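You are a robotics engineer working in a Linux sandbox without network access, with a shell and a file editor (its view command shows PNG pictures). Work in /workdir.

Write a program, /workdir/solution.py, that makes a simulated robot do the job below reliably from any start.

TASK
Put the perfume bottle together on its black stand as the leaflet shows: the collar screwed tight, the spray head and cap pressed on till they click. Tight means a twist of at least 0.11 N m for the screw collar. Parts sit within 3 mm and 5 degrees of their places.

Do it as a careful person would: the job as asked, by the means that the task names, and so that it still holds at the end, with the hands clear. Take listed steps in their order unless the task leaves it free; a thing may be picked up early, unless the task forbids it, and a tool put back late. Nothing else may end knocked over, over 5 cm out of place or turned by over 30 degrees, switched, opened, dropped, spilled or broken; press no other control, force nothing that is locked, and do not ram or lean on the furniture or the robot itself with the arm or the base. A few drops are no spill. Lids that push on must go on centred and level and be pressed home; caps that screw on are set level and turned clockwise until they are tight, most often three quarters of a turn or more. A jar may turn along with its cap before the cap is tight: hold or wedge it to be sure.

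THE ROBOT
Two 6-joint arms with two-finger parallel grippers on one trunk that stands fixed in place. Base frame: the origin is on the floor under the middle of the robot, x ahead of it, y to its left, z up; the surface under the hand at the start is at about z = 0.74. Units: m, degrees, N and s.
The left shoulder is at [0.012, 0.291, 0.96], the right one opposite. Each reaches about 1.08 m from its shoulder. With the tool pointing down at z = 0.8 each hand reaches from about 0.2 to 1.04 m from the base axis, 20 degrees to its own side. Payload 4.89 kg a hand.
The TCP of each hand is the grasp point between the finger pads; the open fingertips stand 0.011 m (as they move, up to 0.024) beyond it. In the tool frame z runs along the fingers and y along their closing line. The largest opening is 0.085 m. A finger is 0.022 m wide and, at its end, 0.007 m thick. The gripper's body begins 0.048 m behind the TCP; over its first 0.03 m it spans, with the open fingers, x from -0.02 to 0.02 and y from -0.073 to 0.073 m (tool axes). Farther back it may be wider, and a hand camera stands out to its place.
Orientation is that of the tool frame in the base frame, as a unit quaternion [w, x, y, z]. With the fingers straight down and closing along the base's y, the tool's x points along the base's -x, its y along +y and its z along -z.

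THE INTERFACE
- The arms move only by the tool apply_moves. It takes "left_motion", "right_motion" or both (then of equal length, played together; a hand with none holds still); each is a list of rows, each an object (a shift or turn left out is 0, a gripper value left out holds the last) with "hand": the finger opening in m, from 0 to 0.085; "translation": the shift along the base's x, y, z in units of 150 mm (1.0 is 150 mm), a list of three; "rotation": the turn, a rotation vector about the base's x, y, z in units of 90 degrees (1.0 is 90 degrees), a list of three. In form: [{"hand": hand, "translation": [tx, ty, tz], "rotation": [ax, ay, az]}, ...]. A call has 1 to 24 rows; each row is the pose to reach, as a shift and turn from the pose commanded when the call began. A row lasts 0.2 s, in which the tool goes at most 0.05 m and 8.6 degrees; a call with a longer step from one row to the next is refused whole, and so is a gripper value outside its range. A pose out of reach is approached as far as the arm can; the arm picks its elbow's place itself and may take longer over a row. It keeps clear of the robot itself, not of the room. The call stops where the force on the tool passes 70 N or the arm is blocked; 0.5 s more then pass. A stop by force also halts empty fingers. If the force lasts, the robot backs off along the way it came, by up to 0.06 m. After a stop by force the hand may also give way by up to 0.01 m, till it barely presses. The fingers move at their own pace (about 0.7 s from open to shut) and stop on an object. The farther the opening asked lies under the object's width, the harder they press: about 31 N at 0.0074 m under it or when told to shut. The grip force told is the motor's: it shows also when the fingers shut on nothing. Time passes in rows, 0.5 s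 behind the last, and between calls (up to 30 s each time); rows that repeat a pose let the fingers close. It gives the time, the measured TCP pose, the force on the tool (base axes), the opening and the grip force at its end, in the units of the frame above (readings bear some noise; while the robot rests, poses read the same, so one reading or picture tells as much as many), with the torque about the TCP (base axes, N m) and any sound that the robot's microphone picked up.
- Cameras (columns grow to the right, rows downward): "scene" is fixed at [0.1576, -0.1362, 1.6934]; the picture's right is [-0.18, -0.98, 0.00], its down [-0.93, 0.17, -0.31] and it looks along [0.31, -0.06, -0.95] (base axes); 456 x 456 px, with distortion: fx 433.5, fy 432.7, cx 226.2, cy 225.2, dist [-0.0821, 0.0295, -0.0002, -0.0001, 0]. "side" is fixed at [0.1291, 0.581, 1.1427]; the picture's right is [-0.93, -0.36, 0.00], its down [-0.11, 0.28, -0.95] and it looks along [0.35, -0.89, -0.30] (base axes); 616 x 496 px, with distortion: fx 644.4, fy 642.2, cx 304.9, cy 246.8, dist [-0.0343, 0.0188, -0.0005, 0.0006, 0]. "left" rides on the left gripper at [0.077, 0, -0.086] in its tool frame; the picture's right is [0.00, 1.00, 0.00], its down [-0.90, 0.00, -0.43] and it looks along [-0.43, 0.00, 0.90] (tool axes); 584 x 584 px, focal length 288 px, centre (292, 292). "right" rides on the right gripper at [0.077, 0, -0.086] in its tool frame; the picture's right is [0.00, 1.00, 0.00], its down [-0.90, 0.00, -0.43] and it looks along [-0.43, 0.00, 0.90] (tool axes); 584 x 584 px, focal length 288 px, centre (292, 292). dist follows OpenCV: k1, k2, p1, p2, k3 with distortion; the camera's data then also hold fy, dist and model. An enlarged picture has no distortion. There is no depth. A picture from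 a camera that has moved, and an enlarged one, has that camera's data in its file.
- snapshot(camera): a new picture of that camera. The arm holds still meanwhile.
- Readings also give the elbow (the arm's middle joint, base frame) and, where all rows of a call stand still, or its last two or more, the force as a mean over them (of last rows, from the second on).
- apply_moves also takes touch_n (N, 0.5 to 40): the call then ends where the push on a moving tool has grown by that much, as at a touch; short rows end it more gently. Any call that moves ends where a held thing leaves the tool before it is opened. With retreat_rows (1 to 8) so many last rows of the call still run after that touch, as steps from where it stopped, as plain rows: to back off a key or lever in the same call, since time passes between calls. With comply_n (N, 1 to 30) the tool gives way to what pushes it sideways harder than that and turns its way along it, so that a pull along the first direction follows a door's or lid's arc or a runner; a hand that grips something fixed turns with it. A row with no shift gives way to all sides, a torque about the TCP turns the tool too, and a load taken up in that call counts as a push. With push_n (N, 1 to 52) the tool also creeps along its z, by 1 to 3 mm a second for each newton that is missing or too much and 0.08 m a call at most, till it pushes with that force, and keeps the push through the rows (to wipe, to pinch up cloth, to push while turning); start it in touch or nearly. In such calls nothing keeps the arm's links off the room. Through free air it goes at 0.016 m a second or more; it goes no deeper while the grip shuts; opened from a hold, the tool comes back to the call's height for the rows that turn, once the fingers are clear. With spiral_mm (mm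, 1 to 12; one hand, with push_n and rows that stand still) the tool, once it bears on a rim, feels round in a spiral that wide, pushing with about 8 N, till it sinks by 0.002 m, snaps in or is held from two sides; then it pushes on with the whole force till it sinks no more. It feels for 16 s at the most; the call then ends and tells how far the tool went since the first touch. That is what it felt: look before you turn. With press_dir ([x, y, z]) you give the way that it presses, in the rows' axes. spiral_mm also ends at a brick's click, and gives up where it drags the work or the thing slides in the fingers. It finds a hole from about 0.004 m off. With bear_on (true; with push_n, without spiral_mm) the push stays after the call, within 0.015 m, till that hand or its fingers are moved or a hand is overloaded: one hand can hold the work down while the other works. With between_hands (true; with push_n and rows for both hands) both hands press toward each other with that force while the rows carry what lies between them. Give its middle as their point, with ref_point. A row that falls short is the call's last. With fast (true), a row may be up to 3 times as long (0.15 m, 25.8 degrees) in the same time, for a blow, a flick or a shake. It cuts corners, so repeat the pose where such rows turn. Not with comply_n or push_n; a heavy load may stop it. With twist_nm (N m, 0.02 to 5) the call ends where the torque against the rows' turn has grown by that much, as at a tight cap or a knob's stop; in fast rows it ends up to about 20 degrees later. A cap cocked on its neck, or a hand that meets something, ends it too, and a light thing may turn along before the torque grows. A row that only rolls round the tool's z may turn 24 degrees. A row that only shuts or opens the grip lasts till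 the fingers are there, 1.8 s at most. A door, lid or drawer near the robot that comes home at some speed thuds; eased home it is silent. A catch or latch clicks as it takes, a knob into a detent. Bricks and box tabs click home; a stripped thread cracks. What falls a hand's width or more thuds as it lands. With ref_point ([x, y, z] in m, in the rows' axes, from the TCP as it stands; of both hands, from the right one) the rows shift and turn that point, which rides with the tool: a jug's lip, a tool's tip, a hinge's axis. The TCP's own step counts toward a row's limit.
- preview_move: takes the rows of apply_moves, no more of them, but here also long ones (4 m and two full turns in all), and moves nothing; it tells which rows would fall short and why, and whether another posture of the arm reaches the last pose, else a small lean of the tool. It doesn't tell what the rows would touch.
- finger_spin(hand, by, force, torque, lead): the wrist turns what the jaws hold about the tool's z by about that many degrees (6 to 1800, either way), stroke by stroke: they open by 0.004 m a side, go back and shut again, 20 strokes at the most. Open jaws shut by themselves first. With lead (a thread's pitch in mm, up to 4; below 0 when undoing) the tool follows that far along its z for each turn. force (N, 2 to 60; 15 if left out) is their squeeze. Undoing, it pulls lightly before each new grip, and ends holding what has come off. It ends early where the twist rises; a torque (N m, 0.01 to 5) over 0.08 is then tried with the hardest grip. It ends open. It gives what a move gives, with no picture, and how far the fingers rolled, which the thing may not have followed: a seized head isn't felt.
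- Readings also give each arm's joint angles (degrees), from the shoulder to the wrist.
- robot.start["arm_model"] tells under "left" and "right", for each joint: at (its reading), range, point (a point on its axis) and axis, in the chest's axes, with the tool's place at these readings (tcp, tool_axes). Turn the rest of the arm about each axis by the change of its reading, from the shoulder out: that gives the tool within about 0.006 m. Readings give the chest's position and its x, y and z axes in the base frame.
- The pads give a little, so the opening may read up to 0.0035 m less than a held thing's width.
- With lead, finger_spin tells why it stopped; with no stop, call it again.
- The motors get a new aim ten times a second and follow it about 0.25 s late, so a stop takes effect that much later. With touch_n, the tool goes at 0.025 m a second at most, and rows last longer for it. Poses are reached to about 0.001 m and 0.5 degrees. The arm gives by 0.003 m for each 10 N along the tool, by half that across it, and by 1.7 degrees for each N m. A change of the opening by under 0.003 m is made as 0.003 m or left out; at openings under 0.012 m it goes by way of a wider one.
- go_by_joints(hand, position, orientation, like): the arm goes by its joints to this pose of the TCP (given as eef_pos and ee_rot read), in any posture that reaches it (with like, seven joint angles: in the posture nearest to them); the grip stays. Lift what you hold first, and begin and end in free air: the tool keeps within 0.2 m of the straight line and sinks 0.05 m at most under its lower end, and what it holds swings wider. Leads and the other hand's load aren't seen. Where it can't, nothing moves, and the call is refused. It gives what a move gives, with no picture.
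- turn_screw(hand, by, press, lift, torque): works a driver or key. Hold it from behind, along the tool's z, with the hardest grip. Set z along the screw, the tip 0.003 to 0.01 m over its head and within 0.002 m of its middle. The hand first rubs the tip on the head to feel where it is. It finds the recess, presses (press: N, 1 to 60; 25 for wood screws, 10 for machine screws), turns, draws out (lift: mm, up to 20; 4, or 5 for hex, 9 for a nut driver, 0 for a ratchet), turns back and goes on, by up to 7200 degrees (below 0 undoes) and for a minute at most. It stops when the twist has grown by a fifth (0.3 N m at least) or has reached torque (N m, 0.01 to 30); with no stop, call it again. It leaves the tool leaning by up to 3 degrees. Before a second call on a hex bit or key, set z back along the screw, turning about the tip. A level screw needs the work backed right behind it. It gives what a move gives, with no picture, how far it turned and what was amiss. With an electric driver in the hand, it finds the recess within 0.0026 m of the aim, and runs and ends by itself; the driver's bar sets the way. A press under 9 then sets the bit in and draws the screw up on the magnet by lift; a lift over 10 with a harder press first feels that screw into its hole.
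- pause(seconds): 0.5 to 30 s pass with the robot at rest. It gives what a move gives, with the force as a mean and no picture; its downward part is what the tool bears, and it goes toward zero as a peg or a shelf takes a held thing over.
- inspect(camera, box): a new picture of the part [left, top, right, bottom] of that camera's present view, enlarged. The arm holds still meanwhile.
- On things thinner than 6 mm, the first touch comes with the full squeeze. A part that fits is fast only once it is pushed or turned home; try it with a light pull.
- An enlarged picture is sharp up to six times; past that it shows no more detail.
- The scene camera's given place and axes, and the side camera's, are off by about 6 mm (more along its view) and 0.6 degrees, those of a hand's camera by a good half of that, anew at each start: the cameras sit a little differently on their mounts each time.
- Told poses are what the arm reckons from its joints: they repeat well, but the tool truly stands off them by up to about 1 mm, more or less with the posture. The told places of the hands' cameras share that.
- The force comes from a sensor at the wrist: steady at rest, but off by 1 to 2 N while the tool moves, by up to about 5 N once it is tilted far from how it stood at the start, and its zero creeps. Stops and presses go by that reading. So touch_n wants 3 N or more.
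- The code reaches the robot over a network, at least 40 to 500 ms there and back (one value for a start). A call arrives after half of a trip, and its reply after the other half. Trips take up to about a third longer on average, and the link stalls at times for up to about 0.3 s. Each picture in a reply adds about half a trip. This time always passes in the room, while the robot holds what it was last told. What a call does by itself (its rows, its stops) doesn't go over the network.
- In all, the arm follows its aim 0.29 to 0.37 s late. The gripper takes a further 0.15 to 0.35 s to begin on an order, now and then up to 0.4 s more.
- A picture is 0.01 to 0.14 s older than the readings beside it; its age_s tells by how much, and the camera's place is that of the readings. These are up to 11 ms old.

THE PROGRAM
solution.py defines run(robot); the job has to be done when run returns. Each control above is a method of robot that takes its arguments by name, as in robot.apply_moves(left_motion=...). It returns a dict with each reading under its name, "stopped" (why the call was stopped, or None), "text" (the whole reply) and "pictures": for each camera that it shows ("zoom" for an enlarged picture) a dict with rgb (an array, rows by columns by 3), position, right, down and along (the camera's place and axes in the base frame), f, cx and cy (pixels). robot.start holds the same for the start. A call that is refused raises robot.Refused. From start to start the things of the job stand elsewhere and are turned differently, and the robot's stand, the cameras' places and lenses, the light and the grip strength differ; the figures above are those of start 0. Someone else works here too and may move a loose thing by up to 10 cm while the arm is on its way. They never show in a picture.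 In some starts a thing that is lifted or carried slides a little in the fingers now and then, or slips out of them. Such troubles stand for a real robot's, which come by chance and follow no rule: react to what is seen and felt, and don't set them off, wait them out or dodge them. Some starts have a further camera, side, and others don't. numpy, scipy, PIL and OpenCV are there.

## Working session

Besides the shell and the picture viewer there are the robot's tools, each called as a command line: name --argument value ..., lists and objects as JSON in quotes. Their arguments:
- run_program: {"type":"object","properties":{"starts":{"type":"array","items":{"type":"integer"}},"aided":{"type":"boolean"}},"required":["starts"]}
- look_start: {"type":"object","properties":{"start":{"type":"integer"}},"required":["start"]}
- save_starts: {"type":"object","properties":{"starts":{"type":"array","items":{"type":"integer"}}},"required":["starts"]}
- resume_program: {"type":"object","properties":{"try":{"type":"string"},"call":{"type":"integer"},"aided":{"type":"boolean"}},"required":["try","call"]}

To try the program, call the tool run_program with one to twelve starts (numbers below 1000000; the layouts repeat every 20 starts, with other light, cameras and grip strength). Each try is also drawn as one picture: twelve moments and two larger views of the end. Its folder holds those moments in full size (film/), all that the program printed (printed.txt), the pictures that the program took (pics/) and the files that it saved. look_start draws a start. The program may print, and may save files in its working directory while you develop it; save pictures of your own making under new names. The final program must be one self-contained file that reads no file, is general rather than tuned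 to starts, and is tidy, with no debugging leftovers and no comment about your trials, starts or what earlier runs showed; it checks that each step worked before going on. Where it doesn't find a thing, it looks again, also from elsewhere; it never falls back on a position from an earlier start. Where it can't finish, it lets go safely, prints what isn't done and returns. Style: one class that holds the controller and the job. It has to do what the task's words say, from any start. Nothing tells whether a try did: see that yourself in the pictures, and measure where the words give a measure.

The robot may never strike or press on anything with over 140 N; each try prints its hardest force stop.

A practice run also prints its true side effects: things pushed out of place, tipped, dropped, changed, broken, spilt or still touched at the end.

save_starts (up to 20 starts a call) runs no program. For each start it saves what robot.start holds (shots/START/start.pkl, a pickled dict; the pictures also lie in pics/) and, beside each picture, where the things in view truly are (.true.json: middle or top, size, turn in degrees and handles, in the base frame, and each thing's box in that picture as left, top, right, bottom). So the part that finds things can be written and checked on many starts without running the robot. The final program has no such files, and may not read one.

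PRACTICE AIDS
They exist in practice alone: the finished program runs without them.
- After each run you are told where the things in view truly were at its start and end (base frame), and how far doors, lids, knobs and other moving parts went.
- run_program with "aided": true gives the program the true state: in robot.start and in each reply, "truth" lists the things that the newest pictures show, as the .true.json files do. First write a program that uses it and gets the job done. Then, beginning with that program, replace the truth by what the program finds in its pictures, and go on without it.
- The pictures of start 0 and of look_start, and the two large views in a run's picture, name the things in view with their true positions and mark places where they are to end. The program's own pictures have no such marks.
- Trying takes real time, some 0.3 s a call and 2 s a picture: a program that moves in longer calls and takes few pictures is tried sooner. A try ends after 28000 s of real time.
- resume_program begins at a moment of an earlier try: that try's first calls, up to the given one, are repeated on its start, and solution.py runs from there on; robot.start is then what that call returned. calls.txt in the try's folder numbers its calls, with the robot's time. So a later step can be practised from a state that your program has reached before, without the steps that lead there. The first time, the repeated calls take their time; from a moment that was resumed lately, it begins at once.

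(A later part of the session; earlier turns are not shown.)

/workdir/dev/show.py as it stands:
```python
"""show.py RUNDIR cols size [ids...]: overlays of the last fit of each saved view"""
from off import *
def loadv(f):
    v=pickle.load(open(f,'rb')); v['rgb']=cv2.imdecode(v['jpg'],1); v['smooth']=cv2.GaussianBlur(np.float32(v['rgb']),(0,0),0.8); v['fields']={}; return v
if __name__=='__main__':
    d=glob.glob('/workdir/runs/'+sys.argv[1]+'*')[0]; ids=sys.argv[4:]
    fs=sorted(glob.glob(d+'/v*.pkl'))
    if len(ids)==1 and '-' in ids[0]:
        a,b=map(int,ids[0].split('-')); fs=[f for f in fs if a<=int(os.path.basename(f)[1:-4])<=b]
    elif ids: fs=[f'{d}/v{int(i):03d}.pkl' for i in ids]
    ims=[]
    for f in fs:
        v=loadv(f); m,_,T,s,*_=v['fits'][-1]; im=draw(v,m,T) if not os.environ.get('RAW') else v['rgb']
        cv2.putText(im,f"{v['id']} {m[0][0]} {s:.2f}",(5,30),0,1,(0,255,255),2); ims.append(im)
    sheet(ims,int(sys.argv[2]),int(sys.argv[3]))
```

run_program --starts '[0,1,2,4,5,6]' --aided true

```text
start 0: the program ran to its end; ended at 482 s after 277 calls; force stops 0; side effects: none; picture: runs/013_start0/film.png
truly, at the start (base frame, m): perfume stand middle [0.501, -0.118, 0.75], turned -111.0 degrees; glass flask middle [0.484, 0.107, 0.788], turned -98.0 degrees; lacquer sleeve middle [0.561, 0.096, 0.774], turned -98.0 degrees; square shoulder plate middle [0.509, -0.331, 0.756], turned -104.0 degrees; neck seal middle [0.471, 0.013, 0.752], turned -98.0 degrees; pump with its dip tube middle [0.548, 0.002, 0.801], turned -98.0 degrees; neck band middle [0.408, -0.401, 0.747], turned -104.0 degrees; screw collar middle [0.432, -0.299, 0.754], turned -104.0 degrees; spray head middle [0.419, -0.352, 0.75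], turned -104.0 degrees; round perfume cap middle [0.488, -0.414, 0.764], turned -104.0 degrees; bottle tray middle [0.516, 0.057, 0.787], turned -98.0 degrees; perfume leaflet middle [0.723, -0.124, 0.873], turned -90.0 degrees; trim tray middle [0.461, -0.358, 0.747], turned -104.0 degrees
truly, at the end (base frame, m): perfume stand middle [0.502, -0.118, 0.75], turned -112.0 degrees; glass flask middle [0.502, -0.118, 0.792], turned -112.0 degrees; lacquer sleeve middle [0.502, -0.118, 0.79], turned -112.0 degrees; square shoulder plate middle [0.502, -0.118, 0.822], turned -111.0 degrees; neck seal middle [0.502, -0.118, 0.836], turned -120.0 degrees; pump with its dip tube middle [0.502, -0.117, 0.809], turned -125.0 degrees; neck band middle [0.408, -0.401, 0.747], turned -104.0 degrees; screw collar middle [0.502, -0.118, 0.837], turned -133.0 degrees; spray head middle [0.539, -0.196, 0.746], turned -148.0 degrees; round perfume cap middle [0.378, -0.05, 0.76], turned -112.0 degrees; perfume leaflet middle [0.723, -0.124, 0.873], turned -90.0 degrees; bottle tray middle [0.516, 0.057, 0.787], turned -98.0 degrees; trim tray middle [0.461, -0.358, 0.747], turned -104.0 degrees

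start 1: the program ran to its end; ended at 498 s after 277 calls; force stops 0; side effects: none; picture: runs/013_start1/film.png
truly, at the start (base frame, m): perfume stand middle [0.528, -0.147, 0.75], turned -102.0 degrees; glass flask middle [0.522, 0.105, 0.788], turned -82.0 degrees; lacquer sleeve middle [0.599, 0.117, 0.774], turned -82.0 degrees; square shoulder plate middle [0.562, -0.285, 0.756], turned -87.0 degrees; neck seal middle [0.536, 0.011, 0.752], turned -82.0 degrees; pump with its dip tube middle [0.613, 0.023, 0.801], turned -82.0 degrees; neck band middle [0.453, -0.497, 0.743], turned -150.0 degrees; screw collar middle [0.479, -0.278, 0.754], turned -87.0 degrees; spray head middle [0.482, -0.332, 0.75], turned -87.0 degrees; round perfume cap middle [0.566, -0.371, 0.764], turned -87.0 degrees; trim tray middle [0.524, -0.325, 0.747], turned -87.0 degrees; bottle tray middle [0.566, 0.066, 0.787], turned -82.0 degrees; perfume leaflet middle [0.775, -0.156, 0.873], turned -96.0 degrees; blue lead middle [0.605, -0.752, 0.742]; blue plug middle [0.712, -0.724, 0.745], turned -94.0 degrees
truly, at the end (base frame, m): perfume stand middle [0.527, -0.147, 0.75], turned -102.0 degrees; glass flask middle [0.528, -0.147, 0.792], turned -102.0 degrees; lacquer sleeve middle [0.528, -0.147, 0.79], turned -102.0 degrees; square shoulder plate middle [0.528, -0.147, 0.822], turned -102.0 degrees; neck seal middle [0.528, -0.147, 0.836], turned -109.0 degrees; pump with its dip tube middle [0.528, -0.147, 0.809], turned -114.0 degrees; neck band middle [0.453, -0.497, 0.743], turned -150.0 degrees; screw collar middle [0.528, -0.147, 0.837], turned -105.0 degrees; spray head middle [0.642, -0.152, 0.746], turned -163.0 degrees; round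 perfume cap middle [0.436, -0.114, 0.757], turned -111.0 degrees; perfume leaflet middle [0.775, -0.156, 0.873], turned -96.0 degrees; trim tray middle [0.524, -0.325, 0.747], turned -87.0 degrees; bottle tray middle [0.566, 0.066, 0.787], turned -81.0 degrees

start 2: the program ran to its end; ended at 488 s after 288 calls; force stops 0; side effects: none; picture: runs/013_start2/film.png
truly, at the start (base frame, m): perfume stand middle [0.579, -0.009, 0.75], turned -94.0 degrees; glass flask middle [0.563, 0.274, 0.788], turned -100.0 degrees; lacquer sleeve middle [0.64, 0.26, 0.774], turned -100.0 degrees; square shoulder plate middle [0.642, -0.129, 0.756], turned -88.0 degrees; neck seal middle [0.546, 0.18, 0.752], turned -100.0 degrees; pump with its dip tube middle [0.623, 0.166, 0.801], turned -100.0 degrees; neck band middle [0.545, -0.326, 0.743], turned -171.0 degrees; screw collar middle [0.56, -0.12, 0.754], turned -88.0 degrees; spray head middle [0.562, -0.175, 0.75], turned -88.0 degrees; round perfume cap middle [0.645, -0.215, 0.764], turned -88.0 degrees; trim tray middle [0.604, -0.169, 0.747], turned -88.0 degrees; bottle tray middle [0.593, 0.223, 0.787], turned -100.0 degrees; perfume leaflet middle [0.815, 0.079, 0.873], turned -87.0 degrees; blue lead middle [0.715, -0.573, 0.742]
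truly, at the end (base frame, m): perfume stand middle [0.578, -0.007, 0.75], turned -98.0 degrees; glass flask middle [0.578, -0.007, 0.793], turned -98.0 degrees; lacquer sleeve middle [0.578, -0.007, 0.79], turned -98.0 degrees; square shoulder plate middle [0.578, -0.007, 0.822], turned -98.0 degrees; neck seal middle [0.578, -0.007, 0.837], turned -136.0 degrees; pump with its dip tube middle [0.623, 0.166, 0.801], turned -100.0 degrees; neck band middle [0.545, -0.326, 0.743], turned -171.0 degrees; screw collar middle [0.578, -0.007, 0.837], turned 171.0 degrees; spray head middle [0.577, -0.007, 0.853], turned -97.0 degrees; round perfume cap middle [0.469, 0.035, 0.757], turned -85.0 degrees; trim tray middle [0.604, -0.169, 0.747], turned -88.0 degrees; bottle tray middle [0.593, 0.223, 0.787], turned -101.0 degrees; perfume leaflet middle [0.815, 0.079, 0.873], turned -87.0 degrees

start 4: the program ran to its end; ended at 622 s after 320 calls; force stops 0; side effects: none; picture: runs/013_start4/film.png
truly, at the start (base frame, m): perfume stand middle [0.585, -0.083, 0.75], turned -62.0 degrees; glass flask middle [0.53, 0.226, 0.788], turned -82.0 degrees; lacquer sleeve middle [0.607, 0.237, 0.774], turned -82.0 degrees; square shoulder plate middle [0.594, -0.212, 0.756], turned -95.0 degrees; neck seal middle [0.543, 0.132, 0.752], turned -82.0 degrees; pump with its dip tube middle [0.621, 0.143, 0.801], turned -82.0 degrees; neck band middle [0.507, -0.299, 0.747], turned -95.0 degrees; screw collar middle [0.514, -0.194, 0.754], turned -95.0 degrees; spray head middle [0.509, -0.249, 0.75], turned -95.0 degrees; round perfume cap middle [0.588, -0.298, 0.764], turned -95.0 degrees; bottle tray middle [0.574, 0.187, 0.787], turned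 -82.0 degrees; perfume leaflet middle [0.783, -0.057, 0.873], turned -91.0 degrees; trim tray middle [0.552, -0.247, 0.747], turned -95.0 degrees; purple pyjama top middle [0.935, -0.445, 0.784], its own corners (two of the hem, then the upper outer ends) [[1.029, -0.438, 0.743], [0.924, -0.464, 0.742], [1.016, -0.317, 0.752], [1.003, -0.506, 0.741]], the middle of its top edge [0.825, -0.413, 0.744], 12% lying open; blue plug middle [0.756, -0.628, 0.745], turned -90.0 degrees; lit mirror middle [0.88, -0.634, 0.845], turned -90.0 degrees
truly, at the end (base frame, m): perfume stand middle [0.586, -0.081, 0.75], turned -61.0 degrees; glass flask middle [0.586, -0.081, 0.792], turned -62.0 degrees; lacquer sleeve middle [0.641, 0.079, 0.769], turned -80.0 degrees; square shoulder plate middle [0.686, 0.037, 0.762], turned -1.0 degrees; neck seal middle [0.667, 0.002, 0.745], turned 178.0 degrees; pump with its dip tube middle [0.587, -0.081, 0.805], turned 173.0 degrees; neck band middle [0.507, -0.299, 0.747], turned -95.0 degrees; screw collar middle [0.586, -0.081, 0.837], turned 174.0 degrees; spray head middle [0.585, -0.081, 0.856], turned -59.0 degrees; round perfume cap middle [0.334, -0.192, 0.76], turned -68.0 degrees; perfume leaflet middle [0.785, -0.057, 0.873], turned -91.0 degrees; bottle tray middle [0.574, 0.19, 0.787], turned -82.0 degrees; trim tray middle [0.552, -0.247, 0.747], turned -95.0 degrees

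start 5: the program ran to its end; ended at 450 s after 243 calls; force stops 0; side effects: none; picture: runs/013_start5/film.png
truly, at the start (base frame, m): perfume stand middle [0.611, 0.069, 0.75], turned -97.0 degrees; glass flask middle [0.541, 0.295, 0.788], turned -76.0 degrees; lacquer sleeve middle [0.616, 0.314, 0.774], turned -76.0 degrees; square shoulder plate middle [0.659, -0.107, 0.756], turned -84.0 degrees; neck seal middle [0.564, 0.203, 0.752], turned -76.0 degrees; pump with its dip tube middle [0.64, 0.222, 0.801], turned -76.0 degrees; neck band middle [0.608, -0.312, 0.743], turned -37.0 degrees; screw collar middle [0.576, -0.104, 0.754], turned -84.0 degrees; spray head middle [0.582, -0.158, 0.75], turned -84.0 degrees; round perfume cap middle [0.669, -0.192, 0.764], turned -84.0 degrees; bottle tray middle [0.589, 0.261, 0.787], turned -76.0 degrees; trim tray middle [0.624, -0.149, 0.747], turned -84.0 degrees; perfume leaflet middle [0.836, 0.09, 0.873], turned -86.0 degrees
truly, at the end (base frame, m): perfume stand middle [0.611, 0.07, 0.75], turned -98.0 degrees; glass flask middle [0.612, 0.07, 0.792], turned -98.0 degrees; lacquer sleeve middle [0.612, 0.07, 0.79], turned -98.0 degrees; square shoulder plate middle [0.612, 0.07, 0.822], turned -97.0 degrees; neck seal middle [0.612, 0.07, 0.836], turned -98.0 degrees; pump with its dip tube middle [0.612, 0.07, 0.809], turned -97.0 degrees; neck band middle [0.612, 0.07, 0.831], turned -51.0 degrees; screw collar middle [0.612, 0.07, 0.841], turned 112.0 degrees; spray head middle [0.612, 0.069, 0.86], turned -98.0 degrees; round perfume cap middle [0.612, 0.07, 0.858], turned -98.0 degrees; perfume leaflet middle [0.836, 0.09, 0.873], turned -86.0 degrees; bottle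 tray middle [0.589, 0.261, 0.787], turned -76.0 degrees; trim tray middle [0.624, -0.149, 0.747], turned -84.0 degrees

start 6: the program ran to its end; ended at 464 s after 272 calls; force stops 0; side effects: none; picture: runs/013_start6/film.png
truly, at the start (base frame, m): perfume stand middle [0.536, 0.056, 0.75], turned -66.0 degrees; glass flask middle [0.421, 0.288, 0.788], turned -80.0 degrees; lacquer sleeve middle [0.498, 0.301, 0.774], turned -80.0 degrees; square shoulder plate middle [0.555, -0.098, 0.756], turned -83.0 degrees; neck seal middle [0.437, 0.194, 0.752], turned -80.0 degrees; pump with its dip tube middle [0.514, 0.207, 0.801], turned -80.0 degrees; neck band middle [0.492, -0.303, 0.743], turned 55.0 degrees; screw collar middle [0.472, -0.096, 0.754], turned -83.0 degrees; spray head middle [0.478, -0.15, 0.75], turned -83.0 degrees; round perfume cap middle [0.565, -0.183, 0.764], turned -83.0 degrees; perfume leaflet middle [0.709, 0.2, 0.873], turned -84.0 degrees; bottle tray middle [0.466, 0.25, 0.787], turned -80.0 degrees; purple pyjama top middle [0.907, -0.301, 0.784], its own corners (two of the hem, then the upper outer ends) [[1.0, -0.284, 0.743], [0.898, -0.321, 0.742], [0.976, -0.165, 0.752], [0.981, -0.354, 0.741]], the middle of its top edge [0.795, -0.279, 0.744], 12% lying open; trim tray middle [0.519, -0.141, 0.747], turned -83.0 degrees; blue plug middle [0.747, -0.5, 0.745], turned -85.0 degrees; lit mirror middle [0.872, -0.494, 0.845], turned -85.0 degrees
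truly, at the end (base frame, m): perfume stand middle [0.537, 0.055, 0.75], turned -67.0 degrees; glass flask middle [0.537, 0.055, 0.792], turned -67.0 degrees; lacquer sleeve middle [0.537, 0.056, 0.79], turned -67.0 degrees; square shoulder plate middle [0.537, 0.055, 0.822], turned -67.0 degrees; neck seal middle [0.537, 0.056, 0.836], turned 13.0 degrees; pump with its dip tube middle [0.537, 0.056, 0.809], turned -145.0 degrees; neck band middle [0.492, -0.303, 0.743], turned 55.0 degrees; screw collar middle [0.537, 0.055, 0.837], turned -76.0 degrees; spray head middle [0.576, 0.183, 0.746], turned -162.0 degrees; round perfume cap middle [0.121, -0.124, 0.066], turned -100.0 degrees; perfume leaflet middle [0.709, 0.2, 0.873], turned -84.0 degrees; bottle tray middle [0.466, 0.25, 0.787], turned -80.0 degrees; trim tray middle [0.519, -0.142, 0.747], turned -83.0 degrees
```

```bash
cd /workdir/dev; for r in 013 014 015 016 017 018; do echo == $r; ./lg $r 0 999 | grep -E "seated|turned|Error|click|thud|sound|left the|slid" | cut -c1-200; done
```

```text
== 013
seated flask [-0.24 0.16 -0.06]
seated sleeve [ 0.23 0.47 -0.18]
seated plate [0.15 0.35 0.87]
seated seal [ 0.52 -0.15 4.47]
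seated pump [ 0.24 -0.18 4.15]
seated collar [-0.12 0.09 6.13]
turned 109.04756337642677 sunk 0.7999999999999545
turned 269.10384246963446 sunk 4.599999999999909
turned 428.99789540735276 sunk 6.199999999999932
turned 588.7297218066385 sunk 7.199999999999932
turned 749.1095802502323 sunk 7.5
turned 909.0037737605282 sunk 8.5
turned 1050.7482311853064 sunk 9.399999999999977
seated band [ 0.99 0.11 25.43]
seated head [0.68 0.55 9.65]
#230 apply r n5 t402.6 [535.2 54.2 155.3] [-0.5 1.3 23.5] F [0.2, -0.5, -0.6] M [0.08, 0.03, 0.0] o 0.0 24.7 heard: thud
#231 apply r n1 t403.8 [535.2 54.2 155.2] [-0.5 1.3 23.5] F [0.1, -0.2, -0.5] M [0.04, 0.03, 0.0] o 10.0 0.0 heard: thud
seated cap [ 0.16 -0.07 7.87]
== 014
== 015
== 016
== 017
== 018awk: warning: command line argument `/workdir/runs/013_start0' is a directory: skipped
awk: warning: command line argument `/workdir/runs/013_start1' is a directory: skipped
awk: warning: command line argument `/workdir/runs/013_start2' is a directory: skipped
awk: warning: command line argument `/workdir/runs/013_start4' is a directory: skipped
awk: warning: command line argument `/workdir/runs/013_start5' is a directory: skipped
ls: cannot access '/workdir/runs/014*': No such file or directory
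awk: fatal: cannot open file `/printed.txt' for reading: No such file or directory
ls: cannot access '/workdir/runs/015*': No such file or directory
awk: fatal: cannot open file `/printed.txt' for reading: No such file or directory
ls: cannot access '/workdir/runs/016*': No such file or directory
awk: fatal: cannot open file `/printed.txt' for reading: No such file or directory
ls: cannot access '/workdir/runs/017*': No such file or directory
awk: fatal: cannot open file `/printed.txt' for reading: No such file or directory
ls: cannot access '/workdir/runs/018*': No such file or directory
awk: fatal: cannot open file `/printed.txt' for reading: No such file or directory
```

```bash
cd /workdir/dev; sed -i 's#f=$(ls -d /workdir/runs/$1\*)/printed.txt#f=/workdir/runs/${1/_/_start}/printed.txt#' lg; sed -i "s#glob.glob('/workdir/runs/'+sys.argv\[1\]+'\*')\[0\]#'/workdir/runs/'+sys.argv[1].replace('_','_start')#" show.py; for r in 0 1 2 4 5 6; do echo == $r; ./lg 013_$r 0 999 500| grep -E "seated|turned|Error|click|thud|heard|left the|slid" | sed -E 's/\[[-0-9. ]+\] \[[-0-9. ]+\] F.*\] o/o/; s/(\.[0-9])[0-9]{5,}/\1/g' | cut -c1-200 | tr '\n' ';'; echo; done
```

```text
== 0
seated flask [ 0.15 -0.05 0.09];seated sleeve [ 0.09 -0.36 -0.19];seated plate [ 0.17 -0.07 0.45];seated seal [-0.1 0.03 -0.34];seated pump [ 0.19 -0.2 -0.39];seated collar [0.06 0.42 7.93];turned 63.8 sunk 2.3;turned 223.4 sunk 3.6;turned 383.8 sunk 4.7;turned 543.6 sunk 5.5;turned 703.5 sunk 6.8;turned 863.8 sunk 7.2;turned 1023.5 sunk 8.3;turned 1061.3 sunk 8.5;seated band [ 0.2 0.02 32.54];seated head [-0.1 -0.46 -3.37];#224 apply r n1 t399.4 o 22.8 0.3 heard: thud;#225 apply r n2 t400.6 o 22.8 0.0 heard: thud;seated cap [ 0.39 0.44 12.21];
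== 1
seated flask [-0.19 0.05 1.96];seated sleeve [-0.2 -0.18 -0.48];seated plate [ 0.04 -0.39 8.54];seated seal [ 0.26 -0.19 -0.14];seated pump [ 0.26 -0.36 -0.64];seated collar [0.09 0.56 8.04];turned 72.8 sunk 2.5;turned 232.8 sunk 4.3;turned 392.6 sunk 5.3;turned 552.6 sunk 6.2;turned 712.4 sunk 7.3;turned 872.7 sunk 9.0;turned 1032.9 sunk 9.5;turned 1062.7 sunk 9.5;seated band [ 0.71 -0.02 19.87];seated head [1.54 0.02 8.77];#235 apply r n3 t433.2 o 0.0 27.0 heard: thud;seated cap [ 0.47 0.24 14.5 ];
== 2
seated flask [ 0.24 -0.28 -0.4 ];seated sleeve [ 0.1 -0.29 0.02];seated plate [ 0.33 -0.22 0.96];seated seal [-0.14 -0.14 3.43];seated pump [ 0.76 0.15 -1.77];seated collar [ 0.03 -0.21 16.24];turned 79.1 sunk 10.2;turned 238.7 sunk 4.1;turned 398.7 sunk 5.5;turned 558.8 sunk 6.0;turned 719.2 sunk 7.6;turned 879.1 sunk 8.4;turned 1039.1 sunk 8.9;turned 1162.3 sunk 10.4;seated band [-0.34 -0.32 19.91];#218 apply r n1 t387.4 o 44.0 0.0 heard: thud;seated head [-0.11 0.2 -4.03];seated cap [ 0.15 0.31 12.31];
== 4
seated flask [ 0.11 0.19 12. ];seated sleeve [ 0.25 -0.05 60.37];seated plate [ 3.77 2.72 18.73];seated seal [ 6.62 2.45 27.56];#134 apply l n8 t228.6 o 85.1 0.1 heard: thud;seated pump [ 0.24 0.17 -3.75];seated collar [0.78 0.66 9.65];turned 115.5 sunk -0.3;turned 275.6 sunk 7.5;turned 435.4 sunk 5.1;turned 595.8 sunk 6.0;turned 755.8 sunk 6.3;turned 915.6 sunk 7.6;turned 1075.4 sunk 9.1;turned 1176.5 sunk 9.6;seated band [ 0.27 0.52 21.71];seated head [0.41 0.16 1.34];#276 apply r n2 t545.1 o 0.0 25.2 heard: snap;seated cap [ 0.28 0.37 14.49];
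== 5
seated flask [ 0.2 -0.08 0.73];seated sleeve [ 0.53 -0.3 0.79];seated plate [0.21 0.21 0.37];seated seal [ 0.33 0.01 -0.07];seated pump [ 0.49 -0.1 -0.08];seated collar [ 0.14 0.3 16.14];turned 77.7 sunk 10.4;turned 237.6 sunk 4.6;turned 397.5 sunk 5.8;turned 465.7 sunk 6.1;seated band [-0.27 0.07 0.32];seated head [0.11 0.4 5.58];#207 apply r n6 t388.7 o 0.0 24.2 {'push_n': 30} heard: snap;seated cap [-0.12 -0.44 5.12];#236 apply r n6 t438.7 o 0.0 24.8 {'push_n': 30} heard: snap;
== 6
seated flask [-0.24 0.16 -0.06];seated sleeve [ 0.23 0.47 -0.18];seated plate [0.15 0.35 0.87];seated seal [ 0.52 -0.15 4.47];seated pump [ 0.24 -0.18 4.15];seated collar [-0.12 0.09 6.13];turned 109.0 sunk 0.7;turned 269.1 sunk 4.5;turned 428.9 sunk 6.1;turned 588.7 sunk 7.1;turned 749.1 sunk 7.5;turned 909.0 sunk 8.5;turned 1050.7 sunk 9.3;seated band [ 0.99 0.11 25.43];seated head [0.68 0.55 9.65];#230 apply r n5 t402.6 o 0.0 24.7 heard: thud;#231 apply r n1 t403.8 o 10.0 0.0 heard: thud;seated cap [ 0.16 -0.07 7.87];
```

```bash
cd /workdir/dev; ./lg 013_4 26 47 230; python show.py 013_4 6 330 18-60
```

```text
#26 inspect left
 fit stand 1 0.38 [585.09 -77.84 0. ] [-0. -0. 27.55]
 fit stand 1 0.39 [584.93 -77.85 0.3 ] [-0.17 -0.11 27.53]
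calib left [-5.76 2.78 -4.27 1.09 1.21 -2.1 -1.75 -3.05 2.31] [[-0.1 -1.17 -1.35 -0.66 0.56 -1.57 -0.55 1.74 1.34 0.49]
 [-0.83 0.78 1.17 -0.21 -0.91 0.16 0.44 0.16 -0.7 -0.11]
 [ 1.06 0.18 -0.13 -1.23 0.47 0.04 -0.36 -0.44 0.02 1.64]
 [-0.06 -0.46 -0.59 1.05 -0.81 -0.5 0.77 0.41 0.64 -0.96]
 [-0.1 0.78 2.63 0.34 -0.88 2.36 0.59 -1.91 -2.35 -0.79]]
#27 apply l n4 t54.5 [585.2 -81. 49.6] [-0.1 0.1 29.8] F [-0.1, 0.9, -0.2] M [-0.15, -0.01, 0.04] o 40.0 0.0 
 err [ 0.25 0.35 -0.4 ] [-0.14 0.08 -0.06]
#28 apply l n1 t55.7 [585.1 -81.1 49.6] [-0.1 0.1 29.7] F [0.0, 0.6, 0.2] M [-0.1, -0.01, 0.04] o 40.0 0.0 
#29 apply l n19 t59.3 [585.2 -81.4 42.2] [-0.1 0.1 29.7] F [0.6, 0.4, 0.8] M [-0.07, 0.08, 0.04] o 40.0 0.3 {'touch_n': 3} stopped in row 14 (left hand): TOUCH
touch -0.22857142857138157 [0.6, 0.4, 0.8]
#30 apply l n1 t60.5 [585. -81.1 59.9] [-0.1 0.1 29.7] F [0.4, 0.3, 0.1] M [-0.06, 0.04, 0.03] o 40.0 0.1 
 err [ 0.05 0.25 -0.1 ] [-0.14 0.08 -0.2 ]
#31 apply l n12 t63.9 [591.1 195.5 219.8] [ 0.1 -0.2 0.2] F [0.3, -0.2, -0.3] M [0.01, 0.04, 0.04] o 85.1 0.0 
 err [-0.21 -0.13 -0.2 ] [ 0.11 -0.23 0.23]
#32 inspect left
 fit flask 1 0.52 [531.91 224.93 4. ] [-0. -0. 9.7]
#33 apply l n5 t66.6 [532.1 224.9 133.2] [-0.1 0.2 9.8] F [-0.1, -0.3, -0.1] M [0.05, -0.01, 0.03] o 85.1 0.0 
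 err [ 0.19 -0.03 0.2 ] [-0.13 0.22 0.05]
#34 inspect left
 fit flask 1 0.33 [531.7 226.85 4. ] [-0. 0. 9.86]
#35 apply l n5 t69.1 [591.4 195.5 219.9] [ 0. -0.1 0.1] F [-0.3, 0.0, 0.1] M [-0.03, -0.02, 0.02] o 85.1 0.1 
 err [ 0.09 -0.13 -0.1 ] [ 0. -0.11 0.11]
#36 inspect left
 fit flask 1 0.5 [531.8 225.02 4. ] [0. 0. 9.62]
#37 apply l n5 t72.0 [532.2 225.1 132.9] [0.1 0.2 9.8] F [0.0, -0.2, -0.2] M [-0.01, -0.02, 0.01] o 85.1 0.2 
 err [ 0.4 0.08 -0.1 ] [0.09 0.24 0.14]
#38 inspect left
 fit flask 1 0.33 [531.68 226.94 4. ] [0. 0. 9.67]
#39 apply l n5 t74.5 [591.8 195.1 220.1] [ 0.1 -0.2 0.1] F [0.2, 0.2, 0.1] M [-0.05, 0.05, 0.05] o 85.1 0.1 
 err [ 0.49 -0.53 0.1 ] [ 0.11 -0.23 0.11]
#40 inspect left
 fit flask 1 0.52 [531.75 225.04 4. ] [-0. -0. 9.91]
#41 apply l n5 t77.2 [531.2 225.2 133.4] [-0.2 0.1 9.9] F [-0.2, 0.2, 0.8] M [-0.04, -0.02, 0.04] o 85.1 0.2 
 err [-0.55 0.16 0.4 ] [-0.24 0.09 -0.04]
#42 inspect left
 fit flask 1 0.32 [531.51 226.59 4. ] [-0. 0. 9.83]
#43 apply l n5 t79.7 [591.4 195. 219.6] [ 0.1 -0.1 -0.1] F [0.0, 0.7, -0.3] M [-0.13, 0.01, 0.02] o 85.1 0.0 
 err [ 0.09 -0.63 -0.4 ] [ 0.11 -0.11 -0.11]
#44 inspect left
 fit flask 1 0.5 [531.54 225.09 4. ] [ 0. 0. 10.43]
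#45 apply l n5 t82.4 [530.7 225.1 132.5] [ 0. -0.1 10.4] F [-0.4, 0.4, 0.0] M [-0.09, -0.06, 0.02] o 85.1 0.0 
 err [-0.84 0.01 -0.5 ] [ 0.01 -0.11 0.01]
#46 apply l n1 t84.2 [531.3 225.2 123.1] [ 0. 0. 10.4] F [0.1, 0.1, 0.4] M [-0.04, 0.01, 0.03] o 44.0 0.0 
 err [-0.24 0.11 0.1 ] [-0. -0. 0.01]
#47 apply l n2 t87.3 [531.7 225.2 69. ] [ 0. 0. 10.4] F [0.3, 0.6, 0.7] M [-0.11, 0.05, 0.04] o 44.0 0.1 {'touch_n': 5} 
 err [ 0.16 0.11 -0.15] [-0. -0. 0.01]
```

View /tmp/a.png

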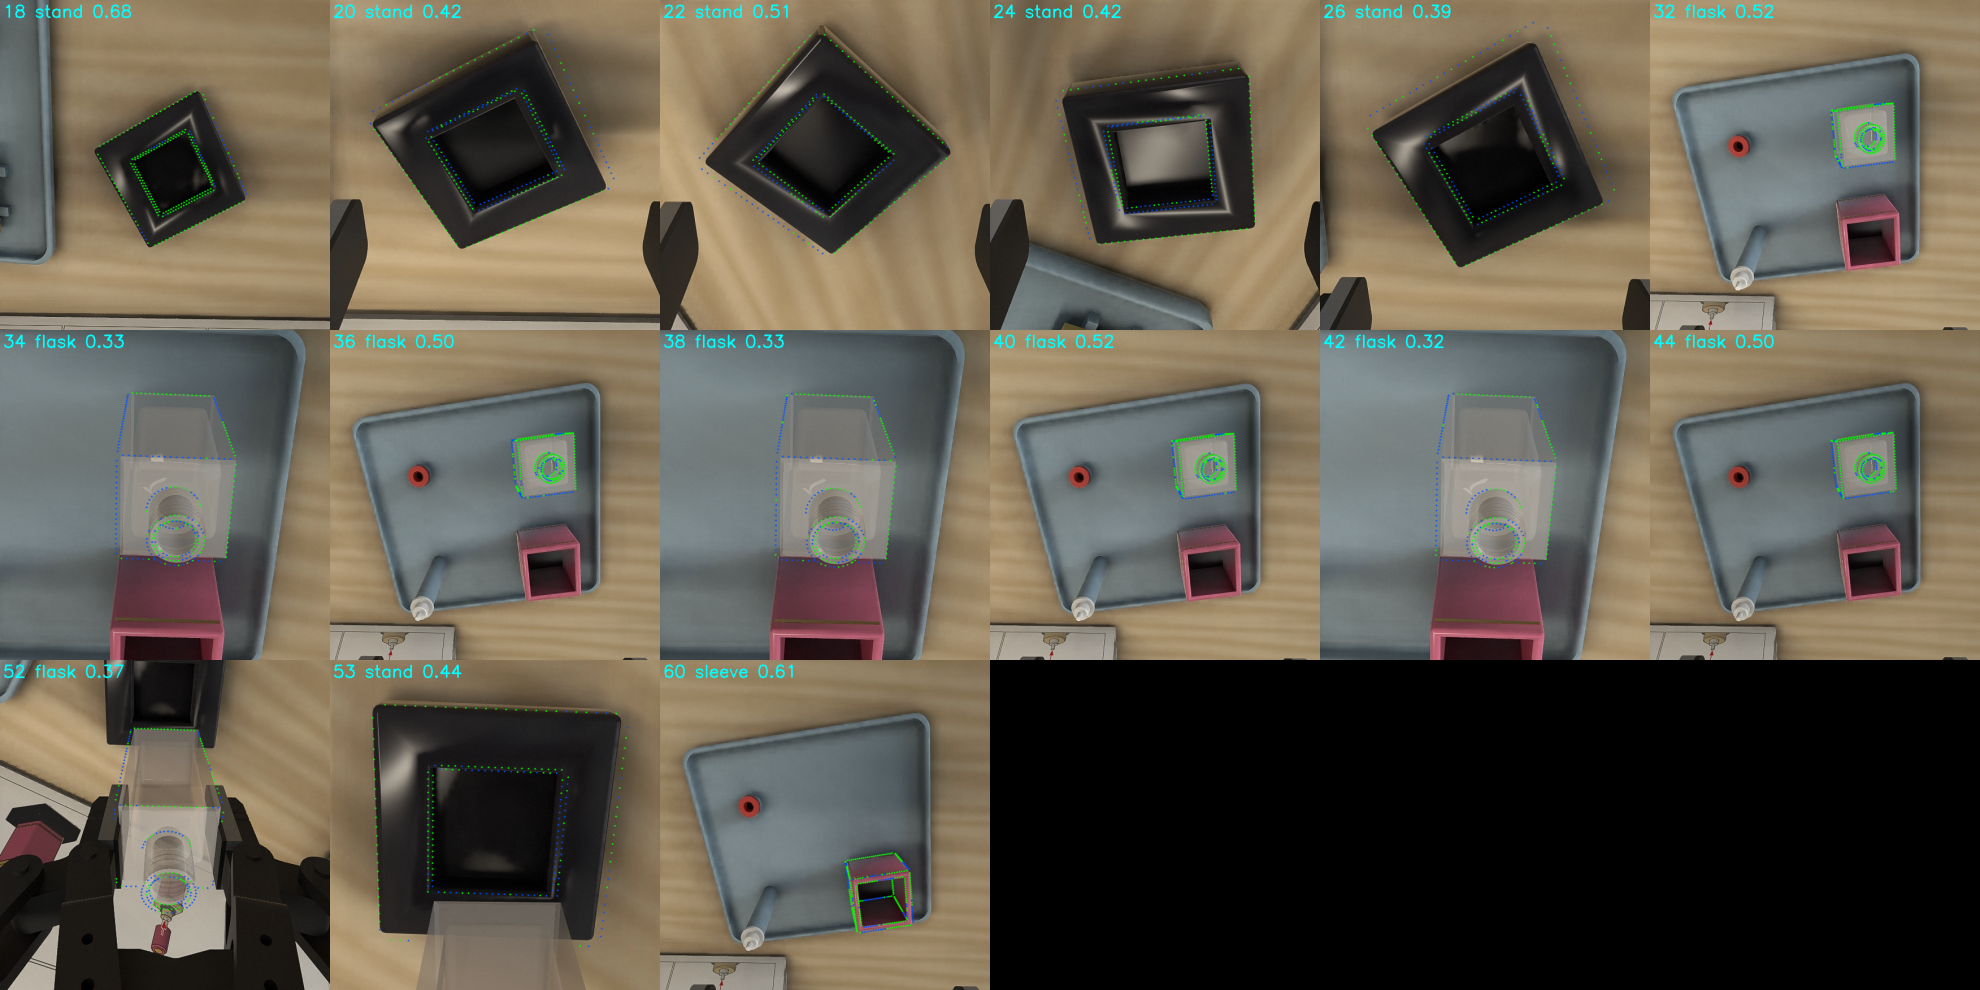

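```bash
cd /workdir/dev; for r in 0 1 2 5 6; do ./lg 013_$r 0 30 70| grep -E "calib|touch -?[0-9]" ; done; for x in "1 plate" "2 seal" "6 seal" "5 collar" "1 flask"; do set -- $x; echo "=== $x"; ./lg 013_$1 0 999 170 | grep -B32 "seated $2" | awk '/inspect/{f=1} f' ; done
```

```text
calib right [-4.55 1.79 -3.23 0.26 -0.15 -0.06 3.03 -3.66 -0.14] [[ 0.
touch -0.2571428571428349 [0.3, -0.2, 0.8]
calib left [ 0.92 -1.08 -4.11 -0.02 -0.25 0.22 -1.25 0.57 -0.33] [[ 0.
touch -0.09999999999995524 [0.1, 0.2, 0.9]
calib right [ 0.21 1.25 -3.97 0.12 0.05 0.32 0.81 1.3 -0.23] [[ 0.03 0
touch -0.2857142857142385 [0.6, -0.2, 0.2]
calib left [ 0.4 1.27 1. 0.08 -0.15 0.31 1.33 0.44 -0.29] [[ 0.04 0.09
touch -0.09999999999995524 [0.2, -0.1, 1.4]
calib right [-1.28 -0.57 1.41 0.05 -0.08 0.13 -0.98 -1.42 -0.29] [[ 0.
touch 0.2428571428570514 [-0.1, -0.1, 0.3]
calib left [ 5.81 -0.46 -6.17 -0.24 -0.68 1.36 -2.16 5.45 -1.59] [[-0.
touch -0.2571428571428349 [0.5, -0.4, 0.9]
calib right [-0.67 1.63 5.77 -0.3 -0.16 -0.24 4.55 -0.76 -0.03] [[ 0.1
touch 0.4714285714286639 [-0.9, 0.5, 1.0]
calib left [ 2.03 0.89 -7.16 0.05 0.39 0.01 -1.55 1.52 0.05] [[ 0.22 0
touch -0.18571428571424065 [0.0, 0.0, 0.7]
calib right [-5.96 0.38 4.45 -0.16 0.03 -0.15 -1.01 -5.61 1.31] [[-0.1
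touch -0.12857142857147252 [-0.1, -0.6, 0.5]
calib left [ 0.24 -0.26 -5.11 0.06 -0.03 -0.8 0.05 -0.61 0.85] [[-0.21
touch -0.2999999999999545 [-0.3, -0.4, 0.7]
=== 1 plate
#70 inspect right
 fit plate 1 0.66 [ 561.66 -285.49 11. ] [0. 0. 2.8]
#71 apply r n1 t123.0 [ 562.4 -285.9 51.9] [0. 0. 3.] F [0.0, 0.1, 0.0] M [-0.05, 0.02, 0.02] o 59.2 0.1 
 err [ 0.74 -0.41 -0.1 ] [-0. -0. 0.18]
#72 apply r n1 t124.5 [ 562.5 -285.6 33.7] [0. 0. 3.] F [0.1, 0.2, -0.1] M [-0.06, 0.0, 0.04] o 59.2 0.1 {'touch_n': 5} 
 err [ 0.84 -0.11 0.09] [-0. -0. 0.18]
#73 apply r n1 t125.9 [ 562.4 -285.6 33.7] [0. 0. 3.] F [0.1, 0.2, 0.0] M [-0.05, 0.0, 0.03] o 52.0 0.2 
#74 apply r n1 t128.1 [ 562.5 -285.6 33.8] [ 0. -0.1 3. ] F [0.0, 0.0, 0.1] M [-0.03, 0.01, 0.03] o 49.7 33.3 
held [ -0.88 0.16 -22.8 ] [ 0. 0.12 -0.18]
#75 apply r n1 t129.1 [ 561.9 -285.4 43.3] [ 0. -0.1 3. ] F [0.1, 0.5, -0.7] M [-0.08, -0.01, 0.02] o 49.7 33.3 
 TRUE plate (562, -285, 21, 32, -87, 0)
 err [ 0.24 0.09 -0.31] [ 0. -0.12 0.18]
#76 apply r n7 t131.4 [ 560.1 -153.7 134.8] [ -0.1 -0.2 -11.6] F [0.5, 0.1, -0.8] M [-0.03, 0.09, 0.03] o 49.7 32.6 
 TRUE plate (559, -153, 106, 118, -102, 1)
 err [ 0.14 0.09 -0. ] [-0.11 -0.1 0.19]
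#77 inspect right
 fit plate 1 0.2 [ 559.18 -153.8 111.71] [ -0.06 -1.43 -11.43]
held [ -0.98 -0.25 -23.08] [ 0.18 -1.19 0.16] 0.20395284231626076
#78 inspect right
 fit stand 3 0.53 [ 528.07 -147.31 0. ] [ -0.01 -0. -11.97]
 fit flask 3 0.81 [ 528.07 -147.22 8. ] [ -0.01 -0. -12. ]
#79 apply r n2 t133.3 [ 529.7 -147. 128.7] [ 0.1 1.3 -12.2] F [0.0, 0.5, -0.6] M [-0.08, 0.0, 0.03] o 49.7 32.3 
 TRUE plate (529, -147, 100, 112, -102, 1)
 err [ 0.14 0.21 -0.36] [ 0.18 0.04 -0.02]
#80 apply r n2 t134.5 [ 529.6 -146.9 123.5] [ 0. 1.4 -12.1] F [0.1, 0.1, -0.7] M [-0.03, -0.02, 0.02] o 49.7 32.3 
 TRUE plate (529, -147, 95, 106, -102, 1)
 err [0.04 0.31 0.44] [0.08 0.17 0.1 ]
#81 apply r n15 t137.4 [ 529.6 -147.6 107.6] [ 0.1 1.4 -12.1] F [-0.7, 0.3, 0.2] M [-0.05, 0.01, 0.03] o 49.7 32.1 {'touch_n': 6} stopped in row 11 (right hand): TOUCH
 TRUE plate (529, -147, 79, 91, -102, 1)
seated plate [ 0.04 -0.39 8.54]
=== 2 seal
#95 inspect left
 fit seal 1 0.41 [610.42 -11.13 112.23] [-0.05 0.14 -5.5 ]
held [ -0.26 0.62 -31.17] [ 0.05 0.37 -0. ] 0.4086139845230515
#96 inspect left
 fit stand 4 0.41 [579.48 -6.97 0. ] [-0. -0. -5.96]
 fit flask 4 0.74 [579.14 -6.86 8. ] [-0. -0. -5.96]
#97 apply l n2 t150.2 [579.2 -7.4 136.7] [-0.1 -0.3 -5.8] F [0.3, 0.3, 0.1] M [-0.04, 0.03, 0.02] o 15.9 33.6 
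 TRUE seal (579, -7, 106, 117, -96, 0)
 err [ 0.06 0.06 -0.47] [-0.04 0.03 0.12]
#98 apply l n2 t151.3 [579. -7.5 131. ] [-0.1 -0.3 -5.8] F [0.6, 0.1, 0.2] M [0.0, 0.08, 0.02] o 15.9 33.7 
 TRUE seal (579, -7, 100, 111, -96, 0)
 err [-0.14 -0.04 -0.17] [-0.04 0.03 0.12]
#99 apply l n7 t153.1 [579. -7.6 125.6] [-0.1 -0.3 -5.8] F [0.5, -0.2, -1.3] M [0.0, 0.04, 0.01] o 15.9 34.1 {'touch_n': 6} stopped in row 6 (left hand): TOUCH
 TRUE flask (579, -8, 9, 98, -96, 0)
 TRUE plate (579, -8, 77, 89, -96, 0)
 TRUE seal (579, -8, 95, 106, -96, 0)
seated seal [-0.14 -0.14 3.43]
=== 6 seal
#88 inspect left
 fit seal 1 0.78 [436.38 194.89 7. ] [-0. -0. 9.35]
#89 apply l n1 t138.9 [436.3 195.1 47.8] [0. 0.1 9.3] F [0.0, -0.9, 0.4] M [0.12, 0.0, 0.0] o 26.0 0.1 
 err [-0.08 0.21 -0.2 ] [-0.01 0.11 -0.07]
#90 apply l n1 t139.9 [436.2 194.9 38. ] [0. 0.1 9.3] F [-0.2, -0.6, 0.7] M [0.08, -0.01, -0.01] o 26.0 0.1 {'touch_n': 5} 
 err [-0.18 0.01 -0.25] [-0.01 0.11 -0.07]
#91 apply l n1 t141.2 [436.3 194.9 38. ] [0. 0.1 9.3] F [-0.2, -0.7, 0.7] M [0.1, 0.0, -0.02] o 18.7 0.1 
#92 apply l n1 t142.5 [436.3 194.9 38. ] [0. 0.1 9.3] F [0.1, -0.6, 0.6] M [0.08, 0.04, -0.02] o 16.0 30.5 
held [ 0.13 -0.03 -31. ] [-0.01 -0.11 0.07]
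#93 apply l n2 t143.6 [436. 195. 47.7] [0. 0.1 9.3] F [0.0, -0.5, 0.1] M [0.08, 0.0, -0.03] o 16.0 30.9 
 TRUE seal (437, 194, 17, 28, -80, 0)
 err [-0.38 0.11 -0.55] [-0.01 0.11 -0.07]
#94 apply l n9 t146.9 [566.4 67.9 143.3] [ 0. 0.2 24.6] F [0.2, -0.4, 0.7] M [0.06, 0.03, -0.01] o 16.0 30.8 
 TRUE seal (567, 67, 112, 123, -65, 0)
 err [-0.57 0.18 0.3 ] [0. 0.12 0.08]
#95 inspect left
 fit seal 1 0.71 [566.15 68.1 112.17] [ 0. 0.04 24.6 ]
held [ -0.02 0.26 -31.13] [-0.04 -0.18 0. ] 0.7128588689145535
#96 inspect left
 fit stand 4 0.54 [536.79 56.17 0. ] [-0. -0. 24.35]
 fit flask 4 0.78 [536.76 56.16 8. ] [-0. -0. 24.35]
#97 apply l n2 t149.1 [537.1 55.9 136.9] [ 0. 0.2 24.5] F [0.3, -0.5, 0.6] M [0.06, 0.04, 0.02] o 16.0 30.3 
 TRUE seal (537, 55, 106, 117, -65, 0)
 err [ 0.12 -0.05 -0.23] [-0.01 0.05 0.13]
#98 apply l n2 t150.2 [537.5 55.9 131.1] [ 0. 0.1 24.6] F [-0.4, -0.9, 0.7] M [0.15, -0.06, 0.01] o 16.0 30.7 
 TRUE seal (538, 55, 100, 111, -65, 0)
 err [ 0.52 -0.05 -0.03] [ 0.02 -0.07 0.25]
#99 apply l n7 t151.9 [537.5 55.8 126.6] [ 0. 0.2 24.5] F [0.1, -0.9, 1.2] M [0.12, 0.04, 0.0] o 16.0 31.1 {'touch_n': 6} stopped in row 6 (left hand): TOUCH
 TRUE plate (537, 56, 76, 88, -65, 0)
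 TRUE seal (538, 55, 96, 107, -65, 0)
seated seal [ 0.52 -0.15 4.47]
=== 5 collar
#132 inspect right
 TRUE collar (642, 65, 135, 155, -97, 0)
 fit collar 1 0.8 [641.89 65.62 135.44] [ 0.36 -0.01 -6.88]
held [ -0.45 0.12 -27.76] [ 0.22 0.46 -0. ] 0.7978499971624231
#133 inspect right
 fit stand 6 0.42 [611.35 68.79 0. ] [ 0. 0. -7.27]
 fit pump 6 0.46 [611.34 68.65 18. ] [ 0. 0. -7.27]
#134 apply r n2 t236.1 [611.9 68.7 156.6] [-0.2 -0.3 -7.3] F [0.7, 0.6, -0.4] M [-0.06, 0.1, -0.01] o 24.9 34.9 
 TRUE collar (612, 69, 128, 148, -97, 0)
 err [ 0.34 0.1 -0.16] [ 0.02 0.1 -0.07]
#135 apply r n2 t237.4 [611.8 68.9 150.3] [-0.2 -0.3 -7.3] F [0.0, 0.3, 0.4] M [-0.06, -0.01, 0.0] o 24.9 34.9 
 TRUE collar (611, 69, 122, 142, -97, 0)
 err [ 0.24 0.3 -0.46] [ 0.02 0.1 -0.07]
#136 apply r n20 t240.8 [611.7 68.9 131.9] [-0.2 -0.3 -7.3] F [0.3, 1.1, 1.3] M [-0.17, 0.09, -0.02] o 24.9 34.9 {'touch_n': 6} stopped in row 13 (right hand): TOUCH
 TRUE seal (611, 69, 91, 102, -97, 1)
 TRUE pump (612, 69, 18, 121, -97, 4)
 TRUE collar (611, 69, 104, 123, -97, 0)
seated collar [ 0.14 0.3 16.14]
=== 1 flask
#34 inspect left
 fit flask 1 0.73 [521.39 105.66 4. ] [-0. 0. 8.43]
#35 apply l n1 t62.0 [521.2 105.4 122.5] [-0.2 0. 8.3] F [0.0, 0.0, 0.2] M [0.0, -0.01, 0.01] o 44.8 0.0 
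 err [-0.19 -0.26 -0.5 ] [-0.23 -0.02 -0.17]
#36 apply l n2 t65.0 [521.4 105.5 69.2] [-0.2 0.1 8.3] F [-0.1, 0.2, 0.3] M [-0.03, 0.0, 0.01] o 44.8 0.1 {'touch_n': 5} 
 err [ 0.01 -0.16 0.05] [-0.24 0.1 -0.17]
#37 apply l n1 t66.3 [521.3 105.4 69.3] [ 0.1 -0.3 8.3] F [-0.1, -0.4, 0.1] M [0.05, 0.0, 0.0] o 36.7 0.0 
#38 apply l n1 t67.7 [521.3 105.5 69.4] [ 0.2 -0.3 8.3] F [-0.1, 0.2, 0.5] M [0.05, -0.02, 0.01] o 34.0 34.0 
held [ -0.3 -0.09 -65.4 ] [-0.2 0.36 0.17]
#39 apply l n1 t68.7 [521.1 105.5 79. ] [ 0.1 -0.3 8.3] F [0.2, -0.2, -1.2] M [0.02, 0.02, -0.02] o 34.0 33.7 
 TRUE flask (522, 105, 13, 102, -82, 0)
 err [-0.29 -0.16 -0.15] [ 0.14 -0.34 -0.17]
#40 apply l n12 t71.9 [ 559. -153.4 100.3] [ 0. -0.3 -11.9] F [-0.1, 0.3, -0.6] M [-0.05, 0.01, 0.01] o 34.0 33.5 
 TRUE flask (560, -154, 35, 124, -102, 0)
 err [-0.08 0.35 -0.1 ] [ 0.04 0.01 -0.14]
#41 inspect left
 fit flask 1 0.71 [ 559.29 -153.4 34.66] [ -0.17 0.12 -11.79]
held [ -0.11 0.02 -65.64] [-0.22 0.45 0.15] 0.7113487567407306
#42 inspect left
 TRUE flask (560, -153, 35, 124, -102, 0)
 fit stand 1 0.63 [ 527.94 -147.18 0. ] [ 0. -0. -11.86]
 fit stand 1 0.62 [ 527.94 -147.18 0. ] [ 0. -0. -11.86]
#43 apply l n2 t73.7 [ 527.2 -147.4 95.4] [ 0.5 -0.6 -11.8] F [0.1, -0.2, -0.7] M [0.02, 0.01, 0.0] o 34.0 33.4 
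 TRUE flask (528, -148, 27, 117, -102, 0)
 err [-0.29 -0.05 0.76] [ 0.27 -0.13 0.19]
#44 apply l n2 t74.9 [ 527.4 -147.2 88.5] [ 0.5 -0.6 -11.8] F [0.2, 0.0, -0.4] M [-0.02, 0.03, 0.01] o 34.0 33.3 
 TRUE flask (528, -148, 21, 110, -102, 0)
 err [-0.09 0.15 -0.14] [ 0.27 -0.13 0.19]
#45 apply l n10 t77.6 [ 527.3 -147.3 75.6] [ 0.5 -0.6 -11.8] F [0.2, 0.3, 0.9] M [-0.05, 0.0, 0.01] o 34.0 33.8 {'touch_n': 6} stopped in row 10 (left hand): TOUCH
 TRUE flask (528, -147, 8, 97, -102, 0)
seated flask [-0.19 0.05 1.96]
```

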